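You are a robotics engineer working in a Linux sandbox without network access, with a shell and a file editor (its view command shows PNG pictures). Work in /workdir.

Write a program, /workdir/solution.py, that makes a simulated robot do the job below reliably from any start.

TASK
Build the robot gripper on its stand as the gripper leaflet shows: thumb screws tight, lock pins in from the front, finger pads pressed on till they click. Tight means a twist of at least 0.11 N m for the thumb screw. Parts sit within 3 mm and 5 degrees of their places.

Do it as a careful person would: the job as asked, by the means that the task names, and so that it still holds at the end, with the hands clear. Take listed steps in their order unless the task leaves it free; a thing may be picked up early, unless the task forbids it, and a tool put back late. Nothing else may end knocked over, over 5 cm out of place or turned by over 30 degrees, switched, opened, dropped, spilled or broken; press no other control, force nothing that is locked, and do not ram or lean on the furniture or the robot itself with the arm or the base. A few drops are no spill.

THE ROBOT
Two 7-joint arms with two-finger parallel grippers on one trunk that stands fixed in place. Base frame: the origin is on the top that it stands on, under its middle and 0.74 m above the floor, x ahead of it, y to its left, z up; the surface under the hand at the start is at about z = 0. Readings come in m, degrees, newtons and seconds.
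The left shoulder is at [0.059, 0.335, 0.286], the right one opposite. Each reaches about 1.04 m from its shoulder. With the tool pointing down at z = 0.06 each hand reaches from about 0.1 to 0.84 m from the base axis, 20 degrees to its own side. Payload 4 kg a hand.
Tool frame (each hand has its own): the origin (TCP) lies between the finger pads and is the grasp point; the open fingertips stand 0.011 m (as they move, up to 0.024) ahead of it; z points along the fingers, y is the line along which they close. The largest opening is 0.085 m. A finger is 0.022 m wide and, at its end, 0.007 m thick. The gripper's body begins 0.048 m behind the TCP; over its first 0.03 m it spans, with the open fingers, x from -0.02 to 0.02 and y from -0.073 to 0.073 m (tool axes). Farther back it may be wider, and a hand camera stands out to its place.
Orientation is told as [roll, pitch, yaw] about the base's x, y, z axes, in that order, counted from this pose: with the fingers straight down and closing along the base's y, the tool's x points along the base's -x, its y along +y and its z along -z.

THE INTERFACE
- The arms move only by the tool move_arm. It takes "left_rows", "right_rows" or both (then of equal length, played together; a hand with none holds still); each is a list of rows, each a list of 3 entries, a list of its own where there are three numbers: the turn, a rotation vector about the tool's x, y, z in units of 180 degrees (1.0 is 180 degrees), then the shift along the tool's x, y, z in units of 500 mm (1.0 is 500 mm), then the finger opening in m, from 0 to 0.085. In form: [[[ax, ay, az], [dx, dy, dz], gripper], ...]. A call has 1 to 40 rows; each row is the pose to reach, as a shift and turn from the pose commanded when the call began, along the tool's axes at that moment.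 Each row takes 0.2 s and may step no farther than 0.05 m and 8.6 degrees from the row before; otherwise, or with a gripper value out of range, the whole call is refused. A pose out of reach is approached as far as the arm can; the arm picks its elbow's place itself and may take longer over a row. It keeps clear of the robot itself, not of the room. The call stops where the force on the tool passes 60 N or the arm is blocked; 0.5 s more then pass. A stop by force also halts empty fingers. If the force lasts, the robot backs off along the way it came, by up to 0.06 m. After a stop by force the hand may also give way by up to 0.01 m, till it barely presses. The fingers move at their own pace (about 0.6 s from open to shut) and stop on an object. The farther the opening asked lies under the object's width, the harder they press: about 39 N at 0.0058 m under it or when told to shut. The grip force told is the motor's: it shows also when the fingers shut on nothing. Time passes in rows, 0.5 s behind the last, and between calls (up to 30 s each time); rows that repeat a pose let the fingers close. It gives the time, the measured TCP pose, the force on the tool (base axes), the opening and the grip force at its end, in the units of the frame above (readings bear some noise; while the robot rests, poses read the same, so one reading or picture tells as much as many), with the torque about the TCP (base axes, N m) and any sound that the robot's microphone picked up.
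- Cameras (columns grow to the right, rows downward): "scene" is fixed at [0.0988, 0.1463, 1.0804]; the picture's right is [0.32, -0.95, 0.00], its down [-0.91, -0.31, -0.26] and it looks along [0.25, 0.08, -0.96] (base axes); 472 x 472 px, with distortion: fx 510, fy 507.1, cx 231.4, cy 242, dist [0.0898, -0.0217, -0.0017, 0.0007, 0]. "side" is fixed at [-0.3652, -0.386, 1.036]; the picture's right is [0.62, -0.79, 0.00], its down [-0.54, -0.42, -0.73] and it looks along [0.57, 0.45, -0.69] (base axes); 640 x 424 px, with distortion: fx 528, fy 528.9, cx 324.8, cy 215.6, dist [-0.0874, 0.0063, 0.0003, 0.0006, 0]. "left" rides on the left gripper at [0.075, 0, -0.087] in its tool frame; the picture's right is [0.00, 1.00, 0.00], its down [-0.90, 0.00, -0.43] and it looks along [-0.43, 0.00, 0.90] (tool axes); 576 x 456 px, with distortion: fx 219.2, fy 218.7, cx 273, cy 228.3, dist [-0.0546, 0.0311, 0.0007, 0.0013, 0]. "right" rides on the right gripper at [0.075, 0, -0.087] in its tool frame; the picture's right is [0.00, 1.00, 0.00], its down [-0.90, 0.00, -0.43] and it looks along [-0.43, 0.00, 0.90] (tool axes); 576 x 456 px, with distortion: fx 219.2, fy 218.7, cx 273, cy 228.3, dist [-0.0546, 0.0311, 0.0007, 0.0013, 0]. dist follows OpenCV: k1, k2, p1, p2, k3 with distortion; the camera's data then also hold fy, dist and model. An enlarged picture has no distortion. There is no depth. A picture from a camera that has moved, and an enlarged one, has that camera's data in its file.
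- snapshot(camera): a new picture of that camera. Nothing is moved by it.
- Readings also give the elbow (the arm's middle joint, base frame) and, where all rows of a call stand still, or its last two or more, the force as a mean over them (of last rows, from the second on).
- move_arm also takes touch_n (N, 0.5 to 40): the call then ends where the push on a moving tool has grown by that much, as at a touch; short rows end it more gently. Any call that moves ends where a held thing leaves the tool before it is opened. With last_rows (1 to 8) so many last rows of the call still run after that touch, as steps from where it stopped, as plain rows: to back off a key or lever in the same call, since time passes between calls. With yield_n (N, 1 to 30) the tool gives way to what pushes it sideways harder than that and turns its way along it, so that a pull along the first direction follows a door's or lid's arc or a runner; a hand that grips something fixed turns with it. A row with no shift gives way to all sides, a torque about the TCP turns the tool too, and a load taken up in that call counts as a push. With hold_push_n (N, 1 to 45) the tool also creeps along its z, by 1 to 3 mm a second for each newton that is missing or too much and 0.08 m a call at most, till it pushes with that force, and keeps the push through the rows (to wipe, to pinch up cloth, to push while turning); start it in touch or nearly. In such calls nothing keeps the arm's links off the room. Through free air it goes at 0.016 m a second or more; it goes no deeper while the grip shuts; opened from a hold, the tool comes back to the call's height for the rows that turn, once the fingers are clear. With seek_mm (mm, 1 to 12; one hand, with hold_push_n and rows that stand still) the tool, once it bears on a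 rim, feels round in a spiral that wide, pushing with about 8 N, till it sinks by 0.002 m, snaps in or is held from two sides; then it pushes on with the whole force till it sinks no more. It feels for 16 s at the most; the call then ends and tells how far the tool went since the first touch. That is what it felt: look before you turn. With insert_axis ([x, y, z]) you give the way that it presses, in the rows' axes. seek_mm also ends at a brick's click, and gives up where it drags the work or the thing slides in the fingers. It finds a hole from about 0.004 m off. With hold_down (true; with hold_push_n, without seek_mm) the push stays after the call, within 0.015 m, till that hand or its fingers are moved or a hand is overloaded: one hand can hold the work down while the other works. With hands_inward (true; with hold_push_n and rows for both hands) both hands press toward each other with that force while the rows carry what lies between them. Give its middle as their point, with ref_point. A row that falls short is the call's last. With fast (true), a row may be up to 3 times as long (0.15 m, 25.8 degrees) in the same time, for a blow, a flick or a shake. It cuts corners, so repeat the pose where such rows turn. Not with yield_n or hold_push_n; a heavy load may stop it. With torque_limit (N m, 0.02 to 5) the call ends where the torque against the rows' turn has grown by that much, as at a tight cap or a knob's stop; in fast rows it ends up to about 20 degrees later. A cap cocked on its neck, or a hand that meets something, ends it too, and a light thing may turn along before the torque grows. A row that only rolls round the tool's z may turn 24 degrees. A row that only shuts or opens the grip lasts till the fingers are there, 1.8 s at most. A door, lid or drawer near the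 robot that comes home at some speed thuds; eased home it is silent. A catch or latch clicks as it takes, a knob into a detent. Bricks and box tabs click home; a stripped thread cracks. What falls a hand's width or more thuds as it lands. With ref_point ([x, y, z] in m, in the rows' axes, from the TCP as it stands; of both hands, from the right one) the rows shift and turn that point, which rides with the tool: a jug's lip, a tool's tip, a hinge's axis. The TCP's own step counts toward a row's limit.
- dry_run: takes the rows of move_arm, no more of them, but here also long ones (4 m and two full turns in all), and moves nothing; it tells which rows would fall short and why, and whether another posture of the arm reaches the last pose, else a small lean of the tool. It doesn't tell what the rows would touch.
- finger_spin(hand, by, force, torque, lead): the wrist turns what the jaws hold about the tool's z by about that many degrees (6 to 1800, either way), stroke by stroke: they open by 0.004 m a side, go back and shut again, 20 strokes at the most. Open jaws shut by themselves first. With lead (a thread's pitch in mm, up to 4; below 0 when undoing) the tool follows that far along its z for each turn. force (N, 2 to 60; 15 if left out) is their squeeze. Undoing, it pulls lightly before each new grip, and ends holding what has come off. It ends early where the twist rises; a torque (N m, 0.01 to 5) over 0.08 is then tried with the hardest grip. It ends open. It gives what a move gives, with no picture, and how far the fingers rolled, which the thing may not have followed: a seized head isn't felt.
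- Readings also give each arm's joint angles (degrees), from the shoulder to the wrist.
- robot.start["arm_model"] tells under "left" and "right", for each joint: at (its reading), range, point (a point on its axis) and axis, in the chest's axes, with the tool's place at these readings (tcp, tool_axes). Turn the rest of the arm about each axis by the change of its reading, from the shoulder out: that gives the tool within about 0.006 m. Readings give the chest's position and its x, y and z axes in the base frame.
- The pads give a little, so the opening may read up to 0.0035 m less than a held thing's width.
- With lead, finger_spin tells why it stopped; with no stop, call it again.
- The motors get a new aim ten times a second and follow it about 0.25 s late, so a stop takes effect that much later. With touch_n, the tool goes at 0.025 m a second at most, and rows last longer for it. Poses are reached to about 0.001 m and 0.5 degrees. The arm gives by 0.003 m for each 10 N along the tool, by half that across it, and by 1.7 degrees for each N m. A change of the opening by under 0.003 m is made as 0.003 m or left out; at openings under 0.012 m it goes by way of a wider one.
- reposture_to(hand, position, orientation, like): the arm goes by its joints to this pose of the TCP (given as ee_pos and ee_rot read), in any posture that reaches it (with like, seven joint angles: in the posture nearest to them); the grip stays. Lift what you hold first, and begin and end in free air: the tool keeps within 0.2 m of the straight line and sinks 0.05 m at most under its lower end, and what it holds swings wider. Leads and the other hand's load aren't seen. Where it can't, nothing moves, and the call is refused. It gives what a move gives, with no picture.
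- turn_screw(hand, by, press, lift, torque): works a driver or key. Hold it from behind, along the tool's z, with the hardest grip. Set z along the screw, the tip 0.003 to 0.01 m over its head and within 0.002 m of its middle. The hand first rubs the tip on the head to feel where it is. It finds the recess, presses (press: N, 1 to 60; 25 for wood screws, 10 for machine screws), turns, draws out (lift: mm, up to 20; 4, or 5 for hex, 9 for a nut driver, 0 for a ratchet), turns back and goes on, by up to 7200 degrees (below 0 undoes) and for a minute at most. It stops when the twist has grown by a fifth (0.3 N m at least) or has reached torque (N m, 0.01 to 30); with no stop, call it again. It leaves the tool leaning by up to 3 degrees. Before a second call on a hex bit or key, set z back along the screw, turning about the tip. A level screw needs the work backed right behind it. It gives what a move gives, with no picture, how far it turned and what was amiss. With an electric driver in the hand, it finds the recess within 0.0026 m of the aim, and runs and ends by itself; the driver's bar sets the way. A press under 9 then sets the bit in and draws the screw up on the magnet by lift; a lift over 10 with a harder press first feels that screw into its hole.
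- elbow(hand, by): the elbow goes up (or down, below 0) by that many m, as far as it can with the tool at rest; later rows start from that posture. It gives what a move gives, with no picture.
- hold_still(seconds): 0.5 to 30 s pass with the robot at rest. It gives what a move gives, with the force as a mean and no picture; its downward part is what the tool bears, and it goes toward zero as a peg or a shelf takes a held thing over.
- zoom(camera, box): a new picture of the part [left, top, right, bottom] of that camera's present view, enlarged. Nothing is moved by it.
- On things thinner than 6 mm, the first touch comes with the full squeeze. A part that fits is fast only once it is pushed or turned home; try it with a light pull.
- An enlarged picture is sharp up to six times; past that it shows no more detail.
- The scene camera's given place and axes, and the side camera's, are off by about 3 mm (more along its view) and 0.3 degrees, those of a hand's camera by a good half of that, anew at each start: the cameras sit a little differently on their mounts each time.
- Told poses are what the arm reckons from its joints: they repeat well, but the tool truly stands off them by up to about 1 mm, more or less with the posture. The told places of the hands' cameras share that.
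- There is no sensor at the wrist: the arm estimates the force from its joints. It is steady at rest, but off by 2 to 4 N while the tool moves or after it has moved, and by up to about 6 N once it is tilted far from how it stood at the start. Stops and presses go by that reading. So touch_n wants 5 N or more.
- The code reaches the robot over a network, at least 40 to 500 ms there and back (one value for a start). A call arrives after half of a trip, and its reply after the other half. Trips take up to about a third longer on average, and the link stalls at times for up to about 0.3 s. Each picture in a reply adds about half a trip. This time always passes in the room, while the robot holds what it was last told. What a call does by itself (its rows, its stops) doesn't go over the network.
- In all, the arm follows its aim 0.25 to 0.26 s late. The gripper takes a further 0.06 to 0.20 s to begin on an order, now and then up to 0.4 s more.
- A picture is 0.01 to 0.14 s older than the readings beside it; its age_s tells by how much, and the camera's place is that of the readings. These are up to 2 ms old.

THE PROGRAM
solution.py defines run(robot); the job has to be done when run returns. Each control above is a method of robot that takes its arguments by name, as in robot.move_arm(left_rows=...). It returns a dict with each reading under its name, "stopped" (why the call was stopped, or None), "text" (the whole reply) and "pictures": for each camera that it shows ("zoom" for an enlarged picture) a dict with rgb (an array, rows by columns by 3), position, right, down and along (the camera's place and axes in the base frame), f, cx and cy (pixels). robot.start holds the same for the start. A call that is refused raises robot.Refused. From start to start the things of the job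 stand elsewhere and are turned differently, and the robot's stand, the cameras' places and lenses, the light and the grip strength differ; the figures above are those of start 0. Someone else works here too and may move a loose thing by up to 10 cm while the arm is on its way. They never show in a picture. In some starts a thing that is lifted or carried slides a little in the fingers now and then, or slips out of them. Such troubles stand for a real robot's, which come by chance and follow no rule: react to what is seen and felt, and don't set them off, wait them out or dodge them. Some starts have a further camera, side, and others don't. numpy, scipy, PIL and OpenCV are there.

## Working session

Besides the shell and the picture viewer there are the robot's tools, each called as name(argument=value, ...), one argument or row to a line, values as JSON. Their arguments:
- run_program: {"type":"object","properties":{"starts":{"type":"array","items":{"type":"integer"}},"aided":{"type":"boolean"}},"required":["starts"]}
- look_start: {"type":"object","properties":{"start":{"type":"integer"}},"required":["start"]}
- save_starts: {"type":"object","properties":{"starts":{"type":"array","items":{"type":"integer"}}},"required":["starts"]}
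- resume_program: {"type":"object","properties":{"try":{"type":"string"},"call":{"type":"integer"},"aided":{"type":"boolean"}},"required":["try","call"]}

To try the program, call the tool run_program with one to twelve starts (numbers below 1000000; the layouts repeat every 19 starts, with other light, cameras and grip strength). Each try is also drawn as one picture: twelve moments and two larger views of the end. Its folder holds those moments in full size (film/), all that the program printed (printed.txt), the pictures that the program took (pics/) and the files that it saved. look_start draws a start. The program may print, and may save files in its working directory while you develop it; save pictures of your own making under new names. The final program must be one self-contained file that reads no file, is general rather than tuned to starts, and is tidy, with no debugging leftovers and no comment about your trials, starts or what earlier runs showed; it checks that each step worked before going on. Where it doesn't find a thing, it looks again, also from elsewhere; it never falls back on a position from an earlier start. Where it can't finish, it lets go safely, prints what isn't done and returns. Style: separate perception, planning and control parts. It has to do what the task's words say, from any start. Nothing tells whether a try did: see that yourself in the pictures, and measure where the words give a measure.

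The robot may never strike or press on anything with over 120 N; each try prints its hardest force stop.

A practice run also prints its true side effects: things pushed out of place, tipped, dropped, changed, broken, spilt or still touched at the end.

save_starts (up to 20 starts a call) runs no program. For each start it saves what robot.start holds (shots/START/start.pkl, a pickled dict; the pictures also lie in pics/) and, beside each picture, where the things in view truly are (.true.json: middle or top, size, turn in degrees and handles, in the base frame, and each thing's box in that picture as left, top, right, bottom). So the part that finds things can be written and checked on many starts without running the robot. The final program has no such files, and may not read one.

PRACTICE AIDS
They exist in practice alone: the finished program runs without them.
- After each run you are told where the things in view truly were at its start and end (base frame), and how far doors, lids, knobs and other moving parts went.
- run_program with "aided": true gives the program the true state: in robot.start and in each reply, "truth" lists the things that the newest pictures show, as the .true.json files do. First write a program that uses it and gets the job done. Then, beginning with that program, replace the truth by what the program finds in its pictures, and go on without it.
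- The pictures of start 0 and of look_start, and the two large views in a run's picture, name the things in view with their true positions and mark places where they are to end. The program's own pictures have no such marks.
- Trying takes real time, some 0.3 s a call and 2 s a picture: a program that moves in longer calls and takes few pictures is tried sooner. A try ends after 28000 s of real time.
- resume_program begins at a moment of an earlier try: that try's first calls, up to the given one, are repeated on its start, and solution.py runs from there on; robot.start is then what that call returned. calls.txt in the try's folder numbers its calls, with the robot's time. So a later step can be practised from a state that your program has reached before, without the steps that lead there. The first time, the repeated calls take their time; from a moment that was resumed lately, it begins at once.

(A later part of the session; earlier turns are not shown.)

View /workdir/tmp/a.png

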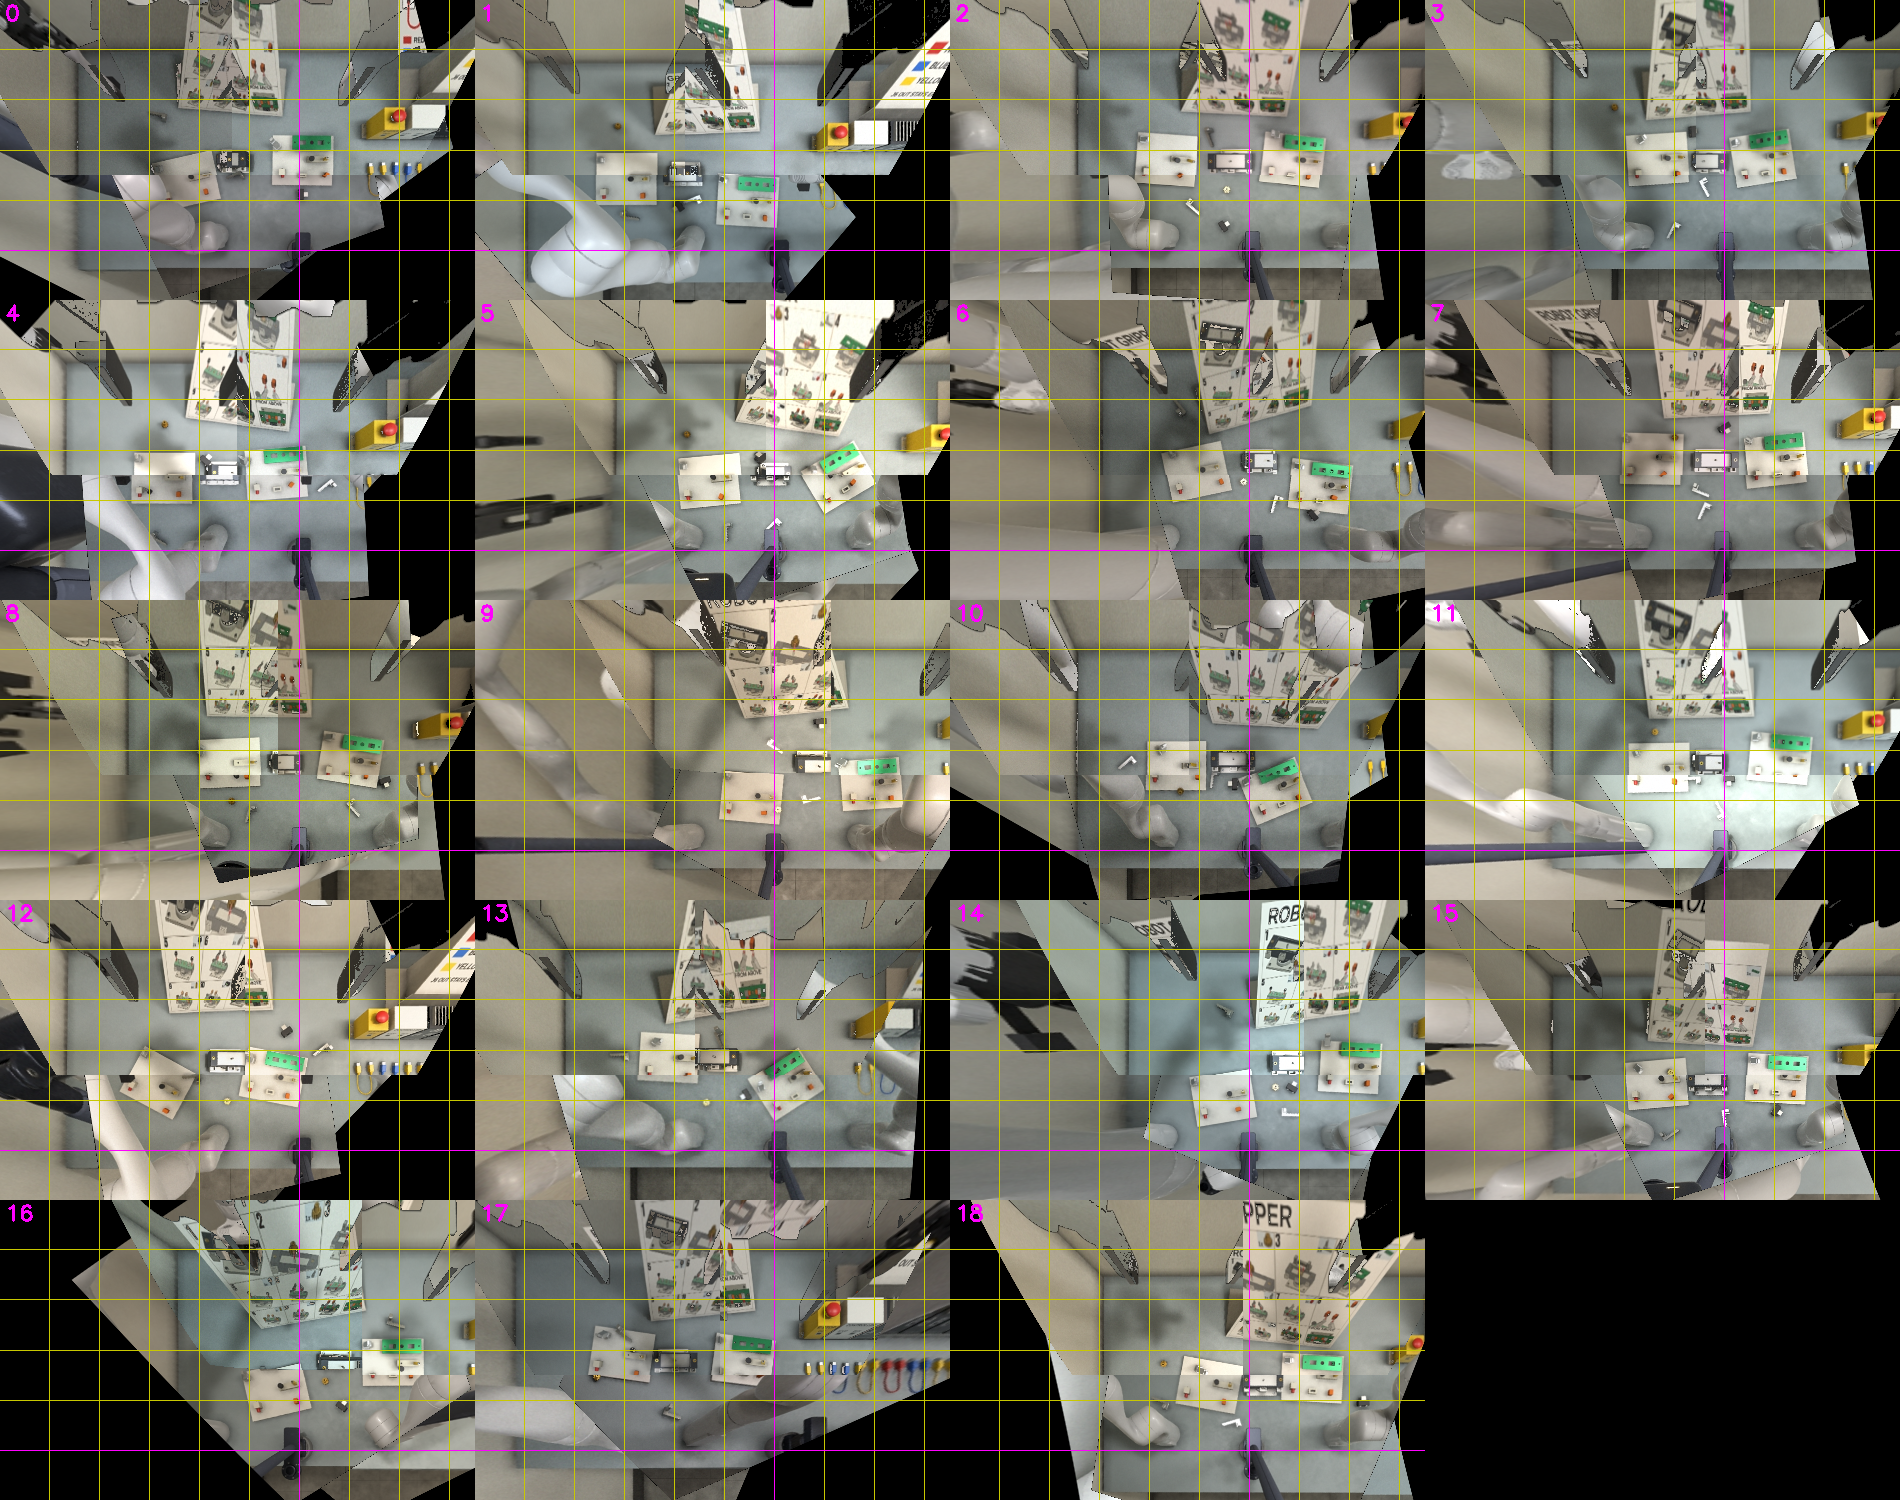

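```bash
cd /workdir; ls; ls dev runs; cat dev/m00_base.py; cat dev/m30_kin.py; cat dev/xl.py; cat show.py mont.py
```

```text
dev
mont.py
pics
runs
shots
show.py
solution.py
start0
tmp
dev:
__pycache__
m00_base.py
m30_kin.py
xl.py

runs:
002_start0
003_start2
004_start9
005_start11
005_start2
006_start28
006_start9
"""Builds the robot gripper on its stand, step by step as its leaflet shows.

The file has five parts: geometry and the shapes of the things, perception
(finding those shapes in pictures), planning (grasps, postures, paths), control
(the robot's calls) and the job itself. Poses are 4 x 4 matrices in the base
frame and lengths are in metres, unless a name or a comment says otherwise.
"""
import itertools

import cv2
import numpy as np
from scipy.spatial import ConvexHull
from scipy.spatial.transform import Rotation

cv2.setNumThreads(1)

# ============================================================================
# Geometry
# ============================================================================

MM = 0.001
X, Y, Z = np.eye(3)
HANDS = ("left", "right")
TOOL_DOWN = np.diag([-1.0, 1.0, -1.0])


def unit(v):
    v = np.asarray(v, float)
    return v / np.maximum(np.linalg.norm(v, axis=-1, keepdims=True), 1e-12)


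def turn(axis, degrees):
    return Rotation.from_rotvec(unit(axis) * np.radians(degrees)).as_matrix()


def pose(position=(0, 0, 0), rotation=None):
    T = np.eye(4)
    T[:3, 3] = position
    if rotation is not None:
        T[:3, :3] = rotation
    return T


def inverse(T):
    return pose(-T[:3, :3].T @ T[:3, 3], T[:3, :3].T)


def place(T, points):
    return np.asarray(points) @ T[:3, :3].T + T[:3, 3]


def shifted(T, offset):
    """The pose moved by an offset given in the base frame."""
    return pose(T[:3, 3] + offset, T[:3, :3])


def rotvec(R):
    return Rotation.from_matrix(R).as_rotvec()


def angle(a, b):
    return np.degrees(np.arccos(np.clip(unit(a) @ unit(b), -1, 1)))


def apart(A, B):
    """Distance and angle (degrees) between two poses."""
    return (np.linalg.norm(A[:3, 3] - B[:3, 3]),
            np.degrees(np.linalg.norm(rotvec(A[:3, :3].T @ B[:3, :3]))))


def between(A, B, share):
    spin = Rotation.from_rotvec(rotvec(A[:3, :3].T @ B[:3, :3]) * share).as_matrix()
    return pose(A[:3, 3] + (B[:3, 3] - A[:3, 3]) * share, A[:3, :3] @ spin)


def heading(v):
    return np.degrees(np.arctan2(v[1], v[0]))


def wrap(degrees):
    return (degrees + 180) % 360 - 180
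from m00_base import *
# ---8<---
def spin_matrices(axis, radians):
    """Rotations about one axis by many angles."""
    K = np.cross(np.eye(3), axis)
    s, c = np.sin(radians)[..., None, None], np.cos(radians)[..., None, None]
    return np.eye(3) + s * K + (1 - c) * (K @ K)


class Kinematics:
    """One arm's joints: where its links are, and which postures reach a pose."""

    SWIVELS = np.array([0, 15, -15, 30, -30, 45, -45, 60, -60])

    def __init__(self, model, chest):
        self.limits = np.array(model["range"], float)
        self.points = place(chest, model["point"])
        self.axes = np.array(model["axis"]) @ chest[:3, :3].T
        self.tool = chest @ pose(model["tcp"], np.array(model["tool_axes"]).T)
        joints, axes, tools = self.forward(-np.array([model["at"]], float))
        self.points, self.axes, self.tool = joints[0], axes[0], tools[0]
        self.signs = np.sign([a[2 - k % 2] for k, a in enumerate(self.axes)])
        self.shoulder = self.points[1]
        self.upper = self.points[3, 2] - self.points[1, 2]
        self.fore = self.points[5, 2] - self.points[3, 2]
        self.wrist = self.tool[2, 3] - self.points[5, 2]

    def forward(self, q):
        """Joint places, joint axes and tool poses for rows of joint angles."""
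        q = np.radians(np.atleast_2d(q))
        R, t = np.tile(np.eye(3), (len(q), 1, 1)), np.zeros((len(q), 3))
        joints, axes = [], []
        for point, axis, value in zip(self.points, self.axes, q.T):
            joints.append(R @ point + t)
            axes.append(R @ axis)
            R = R @ spin_matrices(unit(axis), value)
            t = joints[-1] - R @ point
        tools = np.tile(np.eye(4), (len(q), 1, 1))
        tools[:, :3, :3], tools[:, :3, 3] = R @ self.tool[:3, :3], R @ self.tool[:3, 3] + t
        return np.stack(joints, 1), np.stack(axes, 1), tools

    def _elbow_up(self, T):
        """Closed-form postures (poses x swivels x 7) of the arm without its small offsets."""
        reach = T[:, :3, 3] - self.wrist * T[:, :3, 2] - self.shoulder
        length = np.linalg.norm(reach, axis=1)
        along = reach / length[:, None]
        up = unit(Z - along * along[:, 2:])
        side = np.cross(along, up)
        lift = np.clip((self.upper ** 2 + length ** 2 - self.fore ** 2) / (2 * self.upper * length), -1, 1)
        swivel = np.radians(self.SWIVELS)[None, :, None]
        out = np.cos(swivel) * up[:, None] + np.sin(swivel) * side[:, None]
        upper = lift[:, None, None] * along[:, None] + np.sqrt(1 - lift ** 2)[:, None, None] * out
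        fore = unit(reach[:, None] - self.upper * upper)
        back = np.where(np.sum(upper[..., :2] * along[:, None, :2], -1) < 0, -1, 1)
        a1 = np.arctan2(back * upper[..., 1], back * upper[..., 0])
        a2 = back * np.arccos(np.clip(upper[..., 2], -1, 1))
        R = spin_matrices(Z, a1) @ spin_matrices(Y, a2)
        v = np.einsum("nsji,nsj->nsi", R, fore)
        a3, a4 = np.arctan2(v[..., 1], v[..., 0]), np.arccos(np.clip(v[..., 2], -1, 1))
        R = R @ spin_matrices(Z, a3) @ spin_matrices(Y, a4)
        M = R.swapaxes(-1, -2) @ (T[:, :3, :3] @ self.tool[:3, :3].T)[:, None]
        a5, a6 = np.arctan2(M[..., 1, 2], M[..., 0, 2]), np.arccos(np.clip(M[..., 2, 2], -1, 1))
        a7 = np.arctan2(M[..., 2, 1], -M[..., 2, 0])
        return np.degrees(np.stack([a1, a2, a3, a4, a5, a6, a7], -1)) * self.signs

    def track(self, q, T, steps=3):
        """The postures nearest to q that reach the poses T, as the arm itself would take them.

        Also tells which of them do reach their pose.
        """
        q = np.array(q, float)
        for step in range(steps + 1):
            joints, axes, tools = self.forward(q)
            spin = T[:, :3, :3] @ tools[:, :3, :3].swapaxes(1, 2)
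            error = np.hstack([T[:, :3, 3] - tools[:, :3, 3], Rotation.from_matrix(spin).as_rotvec()])
            if step == steps:
                return q, (np.abs(error[:, :3]).max(1) < MM) & (np.abs(error[:, 3:]).max(1) < 0.005)
            J = np.concatenate([np.cross(axes, tools[:, None, :3, 3] - joints), axes], 2)
            gain = np.linalg.solve(J.swapaxes(1, 2) @ J + 1e-5 * np.eye(6), error[..., None])
            q += np.degrees(np.clip((J @ gain)[..., 0], -0.5, 0.5))

    def margin(self, q):
        """How many degrees a posture keeps from the joints' ends and from a straight elbow or wrist."""
        room = np.minimum(q - self.limits[:, 0], self.limits[:, 1] - q)
        room[..., 3] = 4 * np.minimum(self.limits[3, 1] - q[..., 3], (q[..., 3] - 14) / 2)
        room[..., 5] = np.minimum(room[..., 5], np.abs(q[..., 5]) * 1.5 - 8)
        return room.min(-1)

    def postures(self, T):
        """For each pose a posture per swivel of the elbow, and whether it reaches the pose."""
        T = np.asarray(T)
        q = self._elbow_up(T)
        shape = q.shape
        q, reached = self.track(q.reshape(-1, 7), np.repeat(T, shape[1], 0))
        return wrap(q).reshape(shape), reached.reshape(shape[:2])
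import numpy as np, time, pickle
from scipy.spatial.transform import Rotation as Rot
np.set_printoptions(precision=4,suppress=True,linewidth=200)
R0=np.diag([-1.,1,-1])
def rpy(r): return Rot.from_euler('xyz',r,degrees=True).as_matrix()@R0
def Rz(a): return Rot.from_euler('z',a,degrees=True).as_matrix()
class X_:
    def __init__(s,robot):
        s.r=robot; s.last=robot.start; s.cmd={}; s.g={}; s.log=[]; s.mount={}; s.pics=[]
        for h in('left','right'):
            s.cmd[h]=s.pose(h); s.g[h]=0.085 if s.last[h+'_width']>0.08 else 0.0
        s.intr=dict(f=219.2,fy=218.7,cx=273,cy=228.3,dist=[-0.0546,0.0311,0.0007,0.0013,0])
    def pose(s,h): return np.array(s.last[h+'_ee_pos']),rpy(s.last[h+'_ee_rot'])
    def path(s,h,poses,g=None,settle=0,**k):
        if g is not None: s.g[h]=g
        seq=[]; pa,Ra=s.cmd[h]
        for p,R in poses:
            p=np.array(p,float); w=Rot.from_matrix(Ra.T@R).as_rotvec()
            n=int(max(1,np.ceil(np.linalg.norm(p-pa)/0.045),np.ceil(np.degrees(np.linalg.norm(w))/8.3)))
            seq+=[(pa+(p-pa)*i/n,Ra@Rot.from_rotvec(w*i/n).as_matrix()) for i in range(1,n+1)]
            pa,Ra=p,R
        seq+=[seq[-1]]*settle
        while seq:
            p0,Rc=s.cmd[h]; rows=[]
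            for p,R in seq[:40]:
                w=Rot.from_matrix(Rc.T@R).as_rotvec()
                if np.linalg.norm(w)>3.0: break
                rows.append([list(w/np.pi),list(Rc.T@(p-p0)/0.5),s.g[h]])
            s.last=s.r.move_arm(**{h+'_rows':rows},**k)
            s.cmd[h]=seq[len(rows)-1]; seq=seq[len(rows):]
            e=(s.pose(h)[0]-s.cmd[h][0])*1000
            print('mv',h,s.last['time'],s.pose(h)[0],s.last[h+'_ee_rot'],'err',np.round(e,1),'q',s.last[h+'_joint angles'],'F',s.last[h+'_force'],'w',s.last[h+'_width'],s.last['stopped'])
            s.log.append((h,{k:v for k,v in s.last.items() if k not in('pictures',)}))
            if s.last['stopped'] or np.linalg.norm(e)>5:
                print(s.last['text']); s.cmd[h]=s.pose(h); break
        return s.last
    def go(s,h,p,R,**k): return s.path(h,[(p,R)],**k)
    def camR(s): return np.array([[0,1,0],[-0.9025,0,-0.4305],[-0.4305,0,0.9025]]).T
    def zoom(s,h,P,rad,tag=''):
        import cv2
        p,R=s.pose(h); C=p+R@np.array([0.075,0,-0.0875]); Rc=R@s.camR()
        x=Rc.T@(np.array(P)-C); u=273+219.2*x[0]/x[2]; v=228.3+219*x[1]/x[2]
        hw=max(48,219*rad/x[2]*1.26); hh=hw*456/576
        hw=min(hw,287);hh=min(hh,227)
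        u=np.clip(u,hw,576-hw); v=np.clip(v,hh,456-hh)
        r=s.r.zoom(camera=h,box=[int(u-hw),int(v-hh),int(u+hw),int(v+hh)])
        s.pics.append(dict(tag=tag,hand=h,pose=(p,R),width=s.last[h+'_width'],pic=r['pictures']['zoom'],truth=r.get('truth')))
    def snap(s,h,tag=''):
        r=s.r.snapshot(camera=h)
        s.pics.append(dict(tag=tag,hand=h,pose=s.pose(h) if h in('left','right') else None,width=s.last.get(h+'_width'),pic=r['pictures'][h],truth=r.get('truth')))
    def view(s,h,P,yaw,tilt,d,**k):
        "camera looks at P; tilt>0 leans the camera further off the vertical"
        R=Rz(yaw)@Rot.from_euler('y',-tilt,degrees=True).as_matrix()@R0
        C=np.array(P)-d*(R@np.array([-0.15,0,0.989]))
        return C-R@np.array([0.075,0,-0.0875]),R
    def save(s,name='x.pkl'): pickle.dump(dict(log=s.log,pics=s.pics),open(name,'wb'))
from m30_kin import *
import pickle as _p
def kin(start):
    d=start if 'arm_model' in start else _p.load(open('/workdir/shots/9/start.pkl','rb'))
    chest=pose(d['chest position'],np.array(d['chest axes']).T)
    return {h:Kinematics(d['arm_model'][h],chest) for h in HANDS}
def best(K,h,T):
    q,ok=K[h].postures([T]); m=np.where(ok[0],np.minimum(K[h].margin(q[0]),20),-99)-np.abs(K[h].SWIVELS)*0.1
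    i=np.argmax(m); return q[0,i],m[i]
def jump(x,h,p,R,lift=0.06):
    if not hasattr(x,'K'): x.K=kin(x.r.start)
    T=pose(p,R); q,m=best(x.K,h,shifted(T,[0,0,lift])); q2,m2=best(x.K,h,T)
    if min(m,m2)<-2: print('infeasible',h,p,m,m2); return False
    p0,Ra=x.cmd[h]
    if p0[2]<0.17: x.go(h,[p0[0],p0[1],0.17],Ra)
    p1=np.array(p)+[0,0,lift]
    try: x.last=x.r.reposture_to(hand=h,position=[float(v) for v in p1],orientation=[float(v) for v in Rot.from_matrix(R@R0).as_euler('xyz',degrees=True)],like=[float(v) for v in q])
    except x.r.Refused as e: print('refused',e); return False
    x.cmd[h]=(p1,R); print('jump',h,x.last['time'],np.round(q),x.last[h+'_joint angles'],x.last['stopped'])
    if lift: x.go(h,p,R,settle=2)
    return True
def viewpose(P,yaw,tilt,d,off=22):
    R=Rz(yaw)@Rot.from_euler('y',-tilt,degrees=True).as_matrix()@R0
    C=np.array(P)-d*(R@np.array([-np.sin(np.radians(off)),0,np.cos(np.radians(off))]))
    return C-R@np.array([0.075,0,-0.0875]),R
import sys,pickle,cv2,numpy as np
# show.py pkl out cols scale filter
P=pickle.load(open(sys.argv[1],'rb'))['pics']; cols=int(sys.argv[3]); sc=float(sys.argv[4]); ims=[]
for i,p in enumerate(P):
    if any(p['tag'].startswith(f) or f==str(i) for f in sys.argv[5:]):
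        im=cv2.resize(p['pic']['rgb'][...,::-1],None,fx=sc,fy=sc,interpolation=cv2.INTER_CUBIC)
        cv2.putText(im,f"{i} {p['tag']}",(5,18),0,0.6,(255,0,255),2); ims.append(im)
h=max(i.shape[0] for i in ims);w=max(i.shape[1] for i in ims)
M=np.zeros((h*((len(ims)+cols-1)//cols),w*cols,3),np.uint8)
for k,i in enumerate(ims): M[k//cols*h:k//cols*h+i.shape[0],k%cols*w:k%cols*w+i.shape[1]]=i
cv2.imwrite(sys.argv[2],M); print(len(ims))
import sys
from PIL import Image
# usage: mont.py out cols scale files...
out=sys.argv[1]; cols=int(sys.argv[2]); sc=float(sys.argv[3]); fs=sys.argv[4:]
ims=[Image.open(f).convert('RGB') for f in fs]
ims=[i.resize((int(i.width*sc),int(i.height*sc)),Image.LANCZOS) for i in ims]
w=max(i.width for i in ims); h=max(i.height for i in ims)
rows=(len(ims)+cols-1)//cols
M=Image.new('RGB',(w*cols,h*rows))
for k,i in enumerate(ims): M.paste(i,((k%cols)*w,(k//cols)*h))
M.save(out)
```

```bash
cd /workdir; cat shots/9/pics/000_scene.true.json | head -c 6000; ls shots/9/pics; cat solution.py
```

```text
{"time_s": 0.0, "things": [{"name": "jaw rack", "centre": [0.422, 0.002, 0.018], "size": [0.072, 0.03, 0.036], "yaw": -122.0, "tilt": 0, "foot_top_z": [0.0, 0.036], "box": [120, 198, 154, 216]}, {"name": "gripper finger", "centre": [0.293, 0.185, 0.042], "size": [0.033, 0.026, 0.068], "yaw": -95.0, "tilt": 0, "foot_top_z": [0.008, 0.076], "box": [75, 289, 92, 305]}, {"name": "lock pin", "centre": [0.168, 0.18, 0.026], "size": [0.013, 0.013, 0.043], "yaw": -95.0, "tilt": 91, "foot_top_z": [0.019, 0.033], "box": [108, 338, 119, 359]}, {"name": "jaw sensor", "centre": [0.21, 0.015, 0.033], "size": [0.012, 0.01, 0.049], "yaw": -95.0, "tilt": 0, "foot_top_z": [0.008, 0.057], "box": [169, 290, 178, 297]}, {"name": "jaw rack", "centre": [0.211, -0.138, 0.018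], "size": [0.072, 0.03, 0.036], "yaw": -74.0, "tilt": 0, "foot_top_z": [0.0, 0.036], "box": [220, 252, 253, 276]}, {"name": "gripper finger", "centre": [0.349, -0.277, 0.042], "size": [0.033, 0.026, 0.068], "yaw": 155.0, "tilt": 0, "foot_top_z": [0.008, 0.076], "box": [256, 169, 269, 182]}, {"name": "lock pin", "centre": [0.209, -0.302, 0.026], "size": [0.013, 0.013, 0.043], "yaw": -86.0, "tilt": 91, "foot_top_z": [0.019, 0.033], "box": [297, 218, 311, 236]}, {"name": "jaw sensor", "centre": [0.275, -0.459, 0.033], "size": [0.012, 0.01, 0.049], "yaw": -86.0, "tilt": 0, "foot_top_z": [0.008, 0.057], "box": [347, 162, 357, 172]}, {"name": "jaw pinion", "centre": [0.163, -0.01, 0.02], "size": [0.027, 0.027, 0.024], "yaw": -11.0, "tilt": 0, "foot_top_z": [0.008, 0.032], "box": [189, 301, 201, 313]}, {"name": "gripper cover", "centre": [0.336, -0.405, 0.019], "size": [0.148, 0.054, 0.005], "yaw": -86.0, "tilt": 0, "foot_top_z": [0.016, 0.021], "box": [281, 130, 350, 184]}, {"name": "wrist camera", "centre": [0.508, -0.17, 0.01], "size": [0.044, 0.02, 0.038], "yaw": 95.0, "tilt": 90, "foot_top_z": [0.0, 0.02], "box": [175, 127, 197, 149]}, {"name": "finger pad", "centre": [0.149, 0.045, 0.019], "size": [0.015, 0.021, 0.022], "yaw": 6.0, "tilt": 0, "foot_top_z": [0.008, 0.03], "box": [168, 319, 180, 331]}, {"name": "thumb screw", "centre": [0.214, 0.067, 0.027], "size": [0.02, 0.02, 0.035], "yaw": 85.0, "tilt": 0, "foot_top_z": [0.009, 0.044], "box": [146, 298, 155, 307]}, {"name": "finger pad", "centre": [0.209, -0.452, 0.019], "size": [0.015, 0.021, 0.022], "yaw": -86.0, "tilt": 0, "foot_top_z": [0.008, 0.03], "box": [356, 189, 368, 202]}, {"name": "thumb screw", "centre": [0.272, -0.407, 0.027], "size": [0.02, 0.02, 0.035], "yaw": 94.0, "tilt": 0, "foot_top_z": [0.009, 0.044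], "box": [327, 173, 337, 184]}, {"name": "gripper leaflet", "centre": [0.644, -0.075, 0.133], "size": [0.42, 0.193, 0.265], "yaw": -85.0, "tilt": 0, "foot_top_z": [0.0, 0.265], "box": [-17, -6, 223, 191]}]}000_left.json
000_left.png
000_left.true.json
000_right.json
000_right.png
000_right.true.json
000_scene.json
000_scene.png
000_scene.true.json
000_side.json
000_side.png
000_side.true.json
import sys; sys.path.insert(0,'/workdir/dev')
from xl import *
def run(robot):
    x=X_(robot)
    s=int(__import__('os').getcwd().split('start')[-1])
    if s==9:
        jump(x,'left',[0.3,0.5,0.35],rpy([0,0,90]),0)
        h='right'
        views=[('housing',[0.345,-0.135,0.04],0.09,[(0,30,0.24),(-90,30,0.24),(-45,30,0.24),(90,30,0.24),(0,0,0.22),(-90,0,0.22),(180,0,0.22),(90,0,0.22)]),
               ('rack2',[0.422,0.002,0.018],0.05,[(-32,35,0.22),(58,35,0.22),(-122,35,0.22),(148,0,0.18)]),
               ('rack',[0.211,-0.138,0.018],0.05,[(196,35,0.22),(106,35,0.22),(-74,35,0.22)]),
               ('finger',[0.349,-0.277,0.042],0.05,[(65,35,0.24),(-25,35,0.24),(-115,35,0.24),(155,25,0.24)]),
               ('camera',[0.508,-0.17,0.01],0.035,[(0,0,0.17),(5,35,0.22),(95,30,0.22),(-85,30,0.22)]),
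               ('pinion',[0.163,-0.01,0.02],0.025,[(180,0,0.17),(90,0,0.17),(90,35,0.22),(180,35,0.22)]),
               ('screwsensor',[0.212,0.04,0.03],0.05,[(175,35,0.22),(85,35,0.22),(130,35,0.22)]),
               ('pin',[0.168,0.18,0.026],0.04,[(85,35,0.22),(175,35,0.22),(90,0,0.18)]),
               ('pad',[0.149,0.045,0.019],0.03,[(96,35,0.22),(186,35,0.22)]),
               ]
        for n,P,rad,vs in views:
            for yaw,tilt,d in vs:
                p,R=viewpose(P,yaw,tilt,d,22 if tilt else 5)
                if jump(x,h,p,R): x.zoom(h,P,rad,f'{n} {yaw} {tilt}')
    else:
        # the left camera looks at the right hand
        jump(x,'right',[0.33,-0.08,0.25],rpy([0,0,-90]),0)
        P=np.array([0.33,-0.08,0.31])
        R=rpy([0,0,0]); R=Rz(-90)@Rot.from_euler('y',-70,degrees=True).as_matrix()@R0
        C=P+[0,0.33,0]; jump(x,'left',C-R@np.array([0.075,0,-0.0875]),R,0)
        for yaw in (-90,-180,-270):
            x.go('right',[0.33,-0.08,0.25],rpy([0,0,yaw+45])); x.go('right',[0.33,-0.08,0.25],rpy([0,0,yaw]))
            for w in (0.085,0.055,0.03,0.012,0.0) if yaw==-90 else (0.085,0.012):
                x.go('right',[0.33,-0.08,0.25],rpy([0,0,yaw]),g=w,settle=4)
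                if w==0.085: x.zoom('left',P+[0,0,0.04],0.16,f'hand {yaw} {w}'); x.pics[-1]['other']=x.pose('right');x.pics[-1]['ow']=x.last['right_width']
                x.zoom('left',P-[0,0,0.02],0.08,f'hand {yaw} {w}'); x.pics[-1]['other']=x.pose('right');x.pics[-1]['ow']=x.last['right_width']
                if yaw==-90: x.zoom('right',[0.33,-0.08,0.26],0.06,f'own {w}')
        jump(x,'left',[0.3,0.5,0.35],rpy([0,0,90]),0)
        x.go('right',[0.33,-0.08,0.25],rpy([0,0,-225]),g=0.085)
        R=Rz(0)@Rot.from_euler('y',-35,degrees=True).as_matrix()@R0
        jump(x,'right',[0.43,-0.075,0.25],R,0)
        x.snap('right','leaflet')
        for j in range(3):
            for i in range(4):
                P=np.array([0.644,-0.075,0.133])+Rz(5)@np.array([(1-j)*0.045-0.02,(1.5-i)*0.1,(1-j)*0.072-0.02])
                x.zoom('right',P,0.062,f'leaf {j} {i}')
        p,R=viewpose([0,0,0.1],180,35,0.4,22); jump(x,'right',p,R,0); x.snap('right','mast')
        p,R=viewpose([0,0,0.1],130,35,0.4,22); jump(x,'right',p,R,0); x.snap('right','mast')
    x.save()
```

```bash
cd /workdir; python show.py runs/006_start9/x.pkl tmp/a.png 3 1.0 housing; python show.py runs/006_start28/x.pkl tmp/b.png 4 0.85 "leaf "; python - <<'E'
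import pickle
for f in ['runs/004_start9/x.pkl','runs/006_start9/x.pkl','runs/006_start28/x.pkl']:
    P=pickle.load(open(f,'rb'))['pics']; print(f,[(i,p['tag']) for i,p in enumerate(P)])
E
```

```text
8
12
runs/004_start9/x.pkl [(0, ''), (1, 'open'), (2, 'open'), (3, 'sc'), (4, 'housing 0'), (5, 'housing -90'), (6, 'housing -180'), (7, 'housing -270'), (8, 'finger -180'), (9, 'finger -90'), (10, 'finger 0'), (11, 'pin 0'), (12, 'pin -90'), (13, 'pin -180'), (14, 'screw -180'), (15, 'screw -90'), (16, 'screw 0'), (17, 'cover 0'), (18, 'cover -90'), (19, 'cover -180'), (20, 'pad -180'), (21, 'pad -90'), (22, 'pad 0'), (23, 'rack 0'), (24, 'rack -90'), (25, 'rack -180')]
runs/006_start9/x.pkl [(0, 'housing 0 30'), (1, 'housing -90 30'), (2, 'housing -45 30'), (3, 'housing 90 30'), (4, 'housing 0 0'), (5, 'housing -90 0'), (6, 'housing 180 0'), (7, 'housing 90 0'), (8, 'rack2 -32 35'), (9, 'rack2 58 35'), (10, 'rack2 148 0'), (11, 'rack 196 35'), (12, 'rack 106 35'), (13, 'rack -74 35'), (14, 'finger 65 35'), (15, 'finger -115 35'), (16, 'finger 155 25'), (17, 'camera 0 0'), (18, 'camera 5 35'), (19, 'camera 95 30'), (20, 'camera -85 30'), (21, 'pinion 180 0'), (22, 'pinion 90 0'), (23, 'pinion 180 35'), (24, 'screwsensor 175 35'), (25, 'screwsensor 130 35'), (26, 'pin 85 35'), (27, 'pin 175 35'), (28, 'pin 90 0'), (29, 'pad 186 35')]
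runs/006_start28/x.pkl [(0, 'hand -90 0.085'), (1, 'hand -90 0.085'), (2, 'own 0.085'), (3, 'hand -90 0.055'), (4, 'own 0.055'), (5, 'hand -90 0.03'), (6, 'own 0.03'), (7, 'hand -90 0.012'), (8, 'own 0.012'), (9, 'hand -90 0.0'), (10, 'own 0.0'), (11, 'hand -180 0.085'), (12, 'hand -180 0.085'), (13, 'hand -180 0.012'), (14, 'hand -270 0.085'), (15, 'hand -270 0.085'), (16, 'hand -270 0.012'), (17, 'leaflet'), (18, 'leaf 0 0'), (19, 'leaf 0 1'), (20, 'leaf 0 2'), (21, 'leaf 0 3'), (22, 'leaf 1 0'), (23, 'leaf 1 1'), (24, 'leaf 1 2'), (25, 'leaf 1 3'), (26, 'leaf 2 0'), (27, 'leaf 2 1'), (28, 'leaf 2 2'), (29, 'leaf 2 3'), (30, 'mast'), (31, 'mast')]
```

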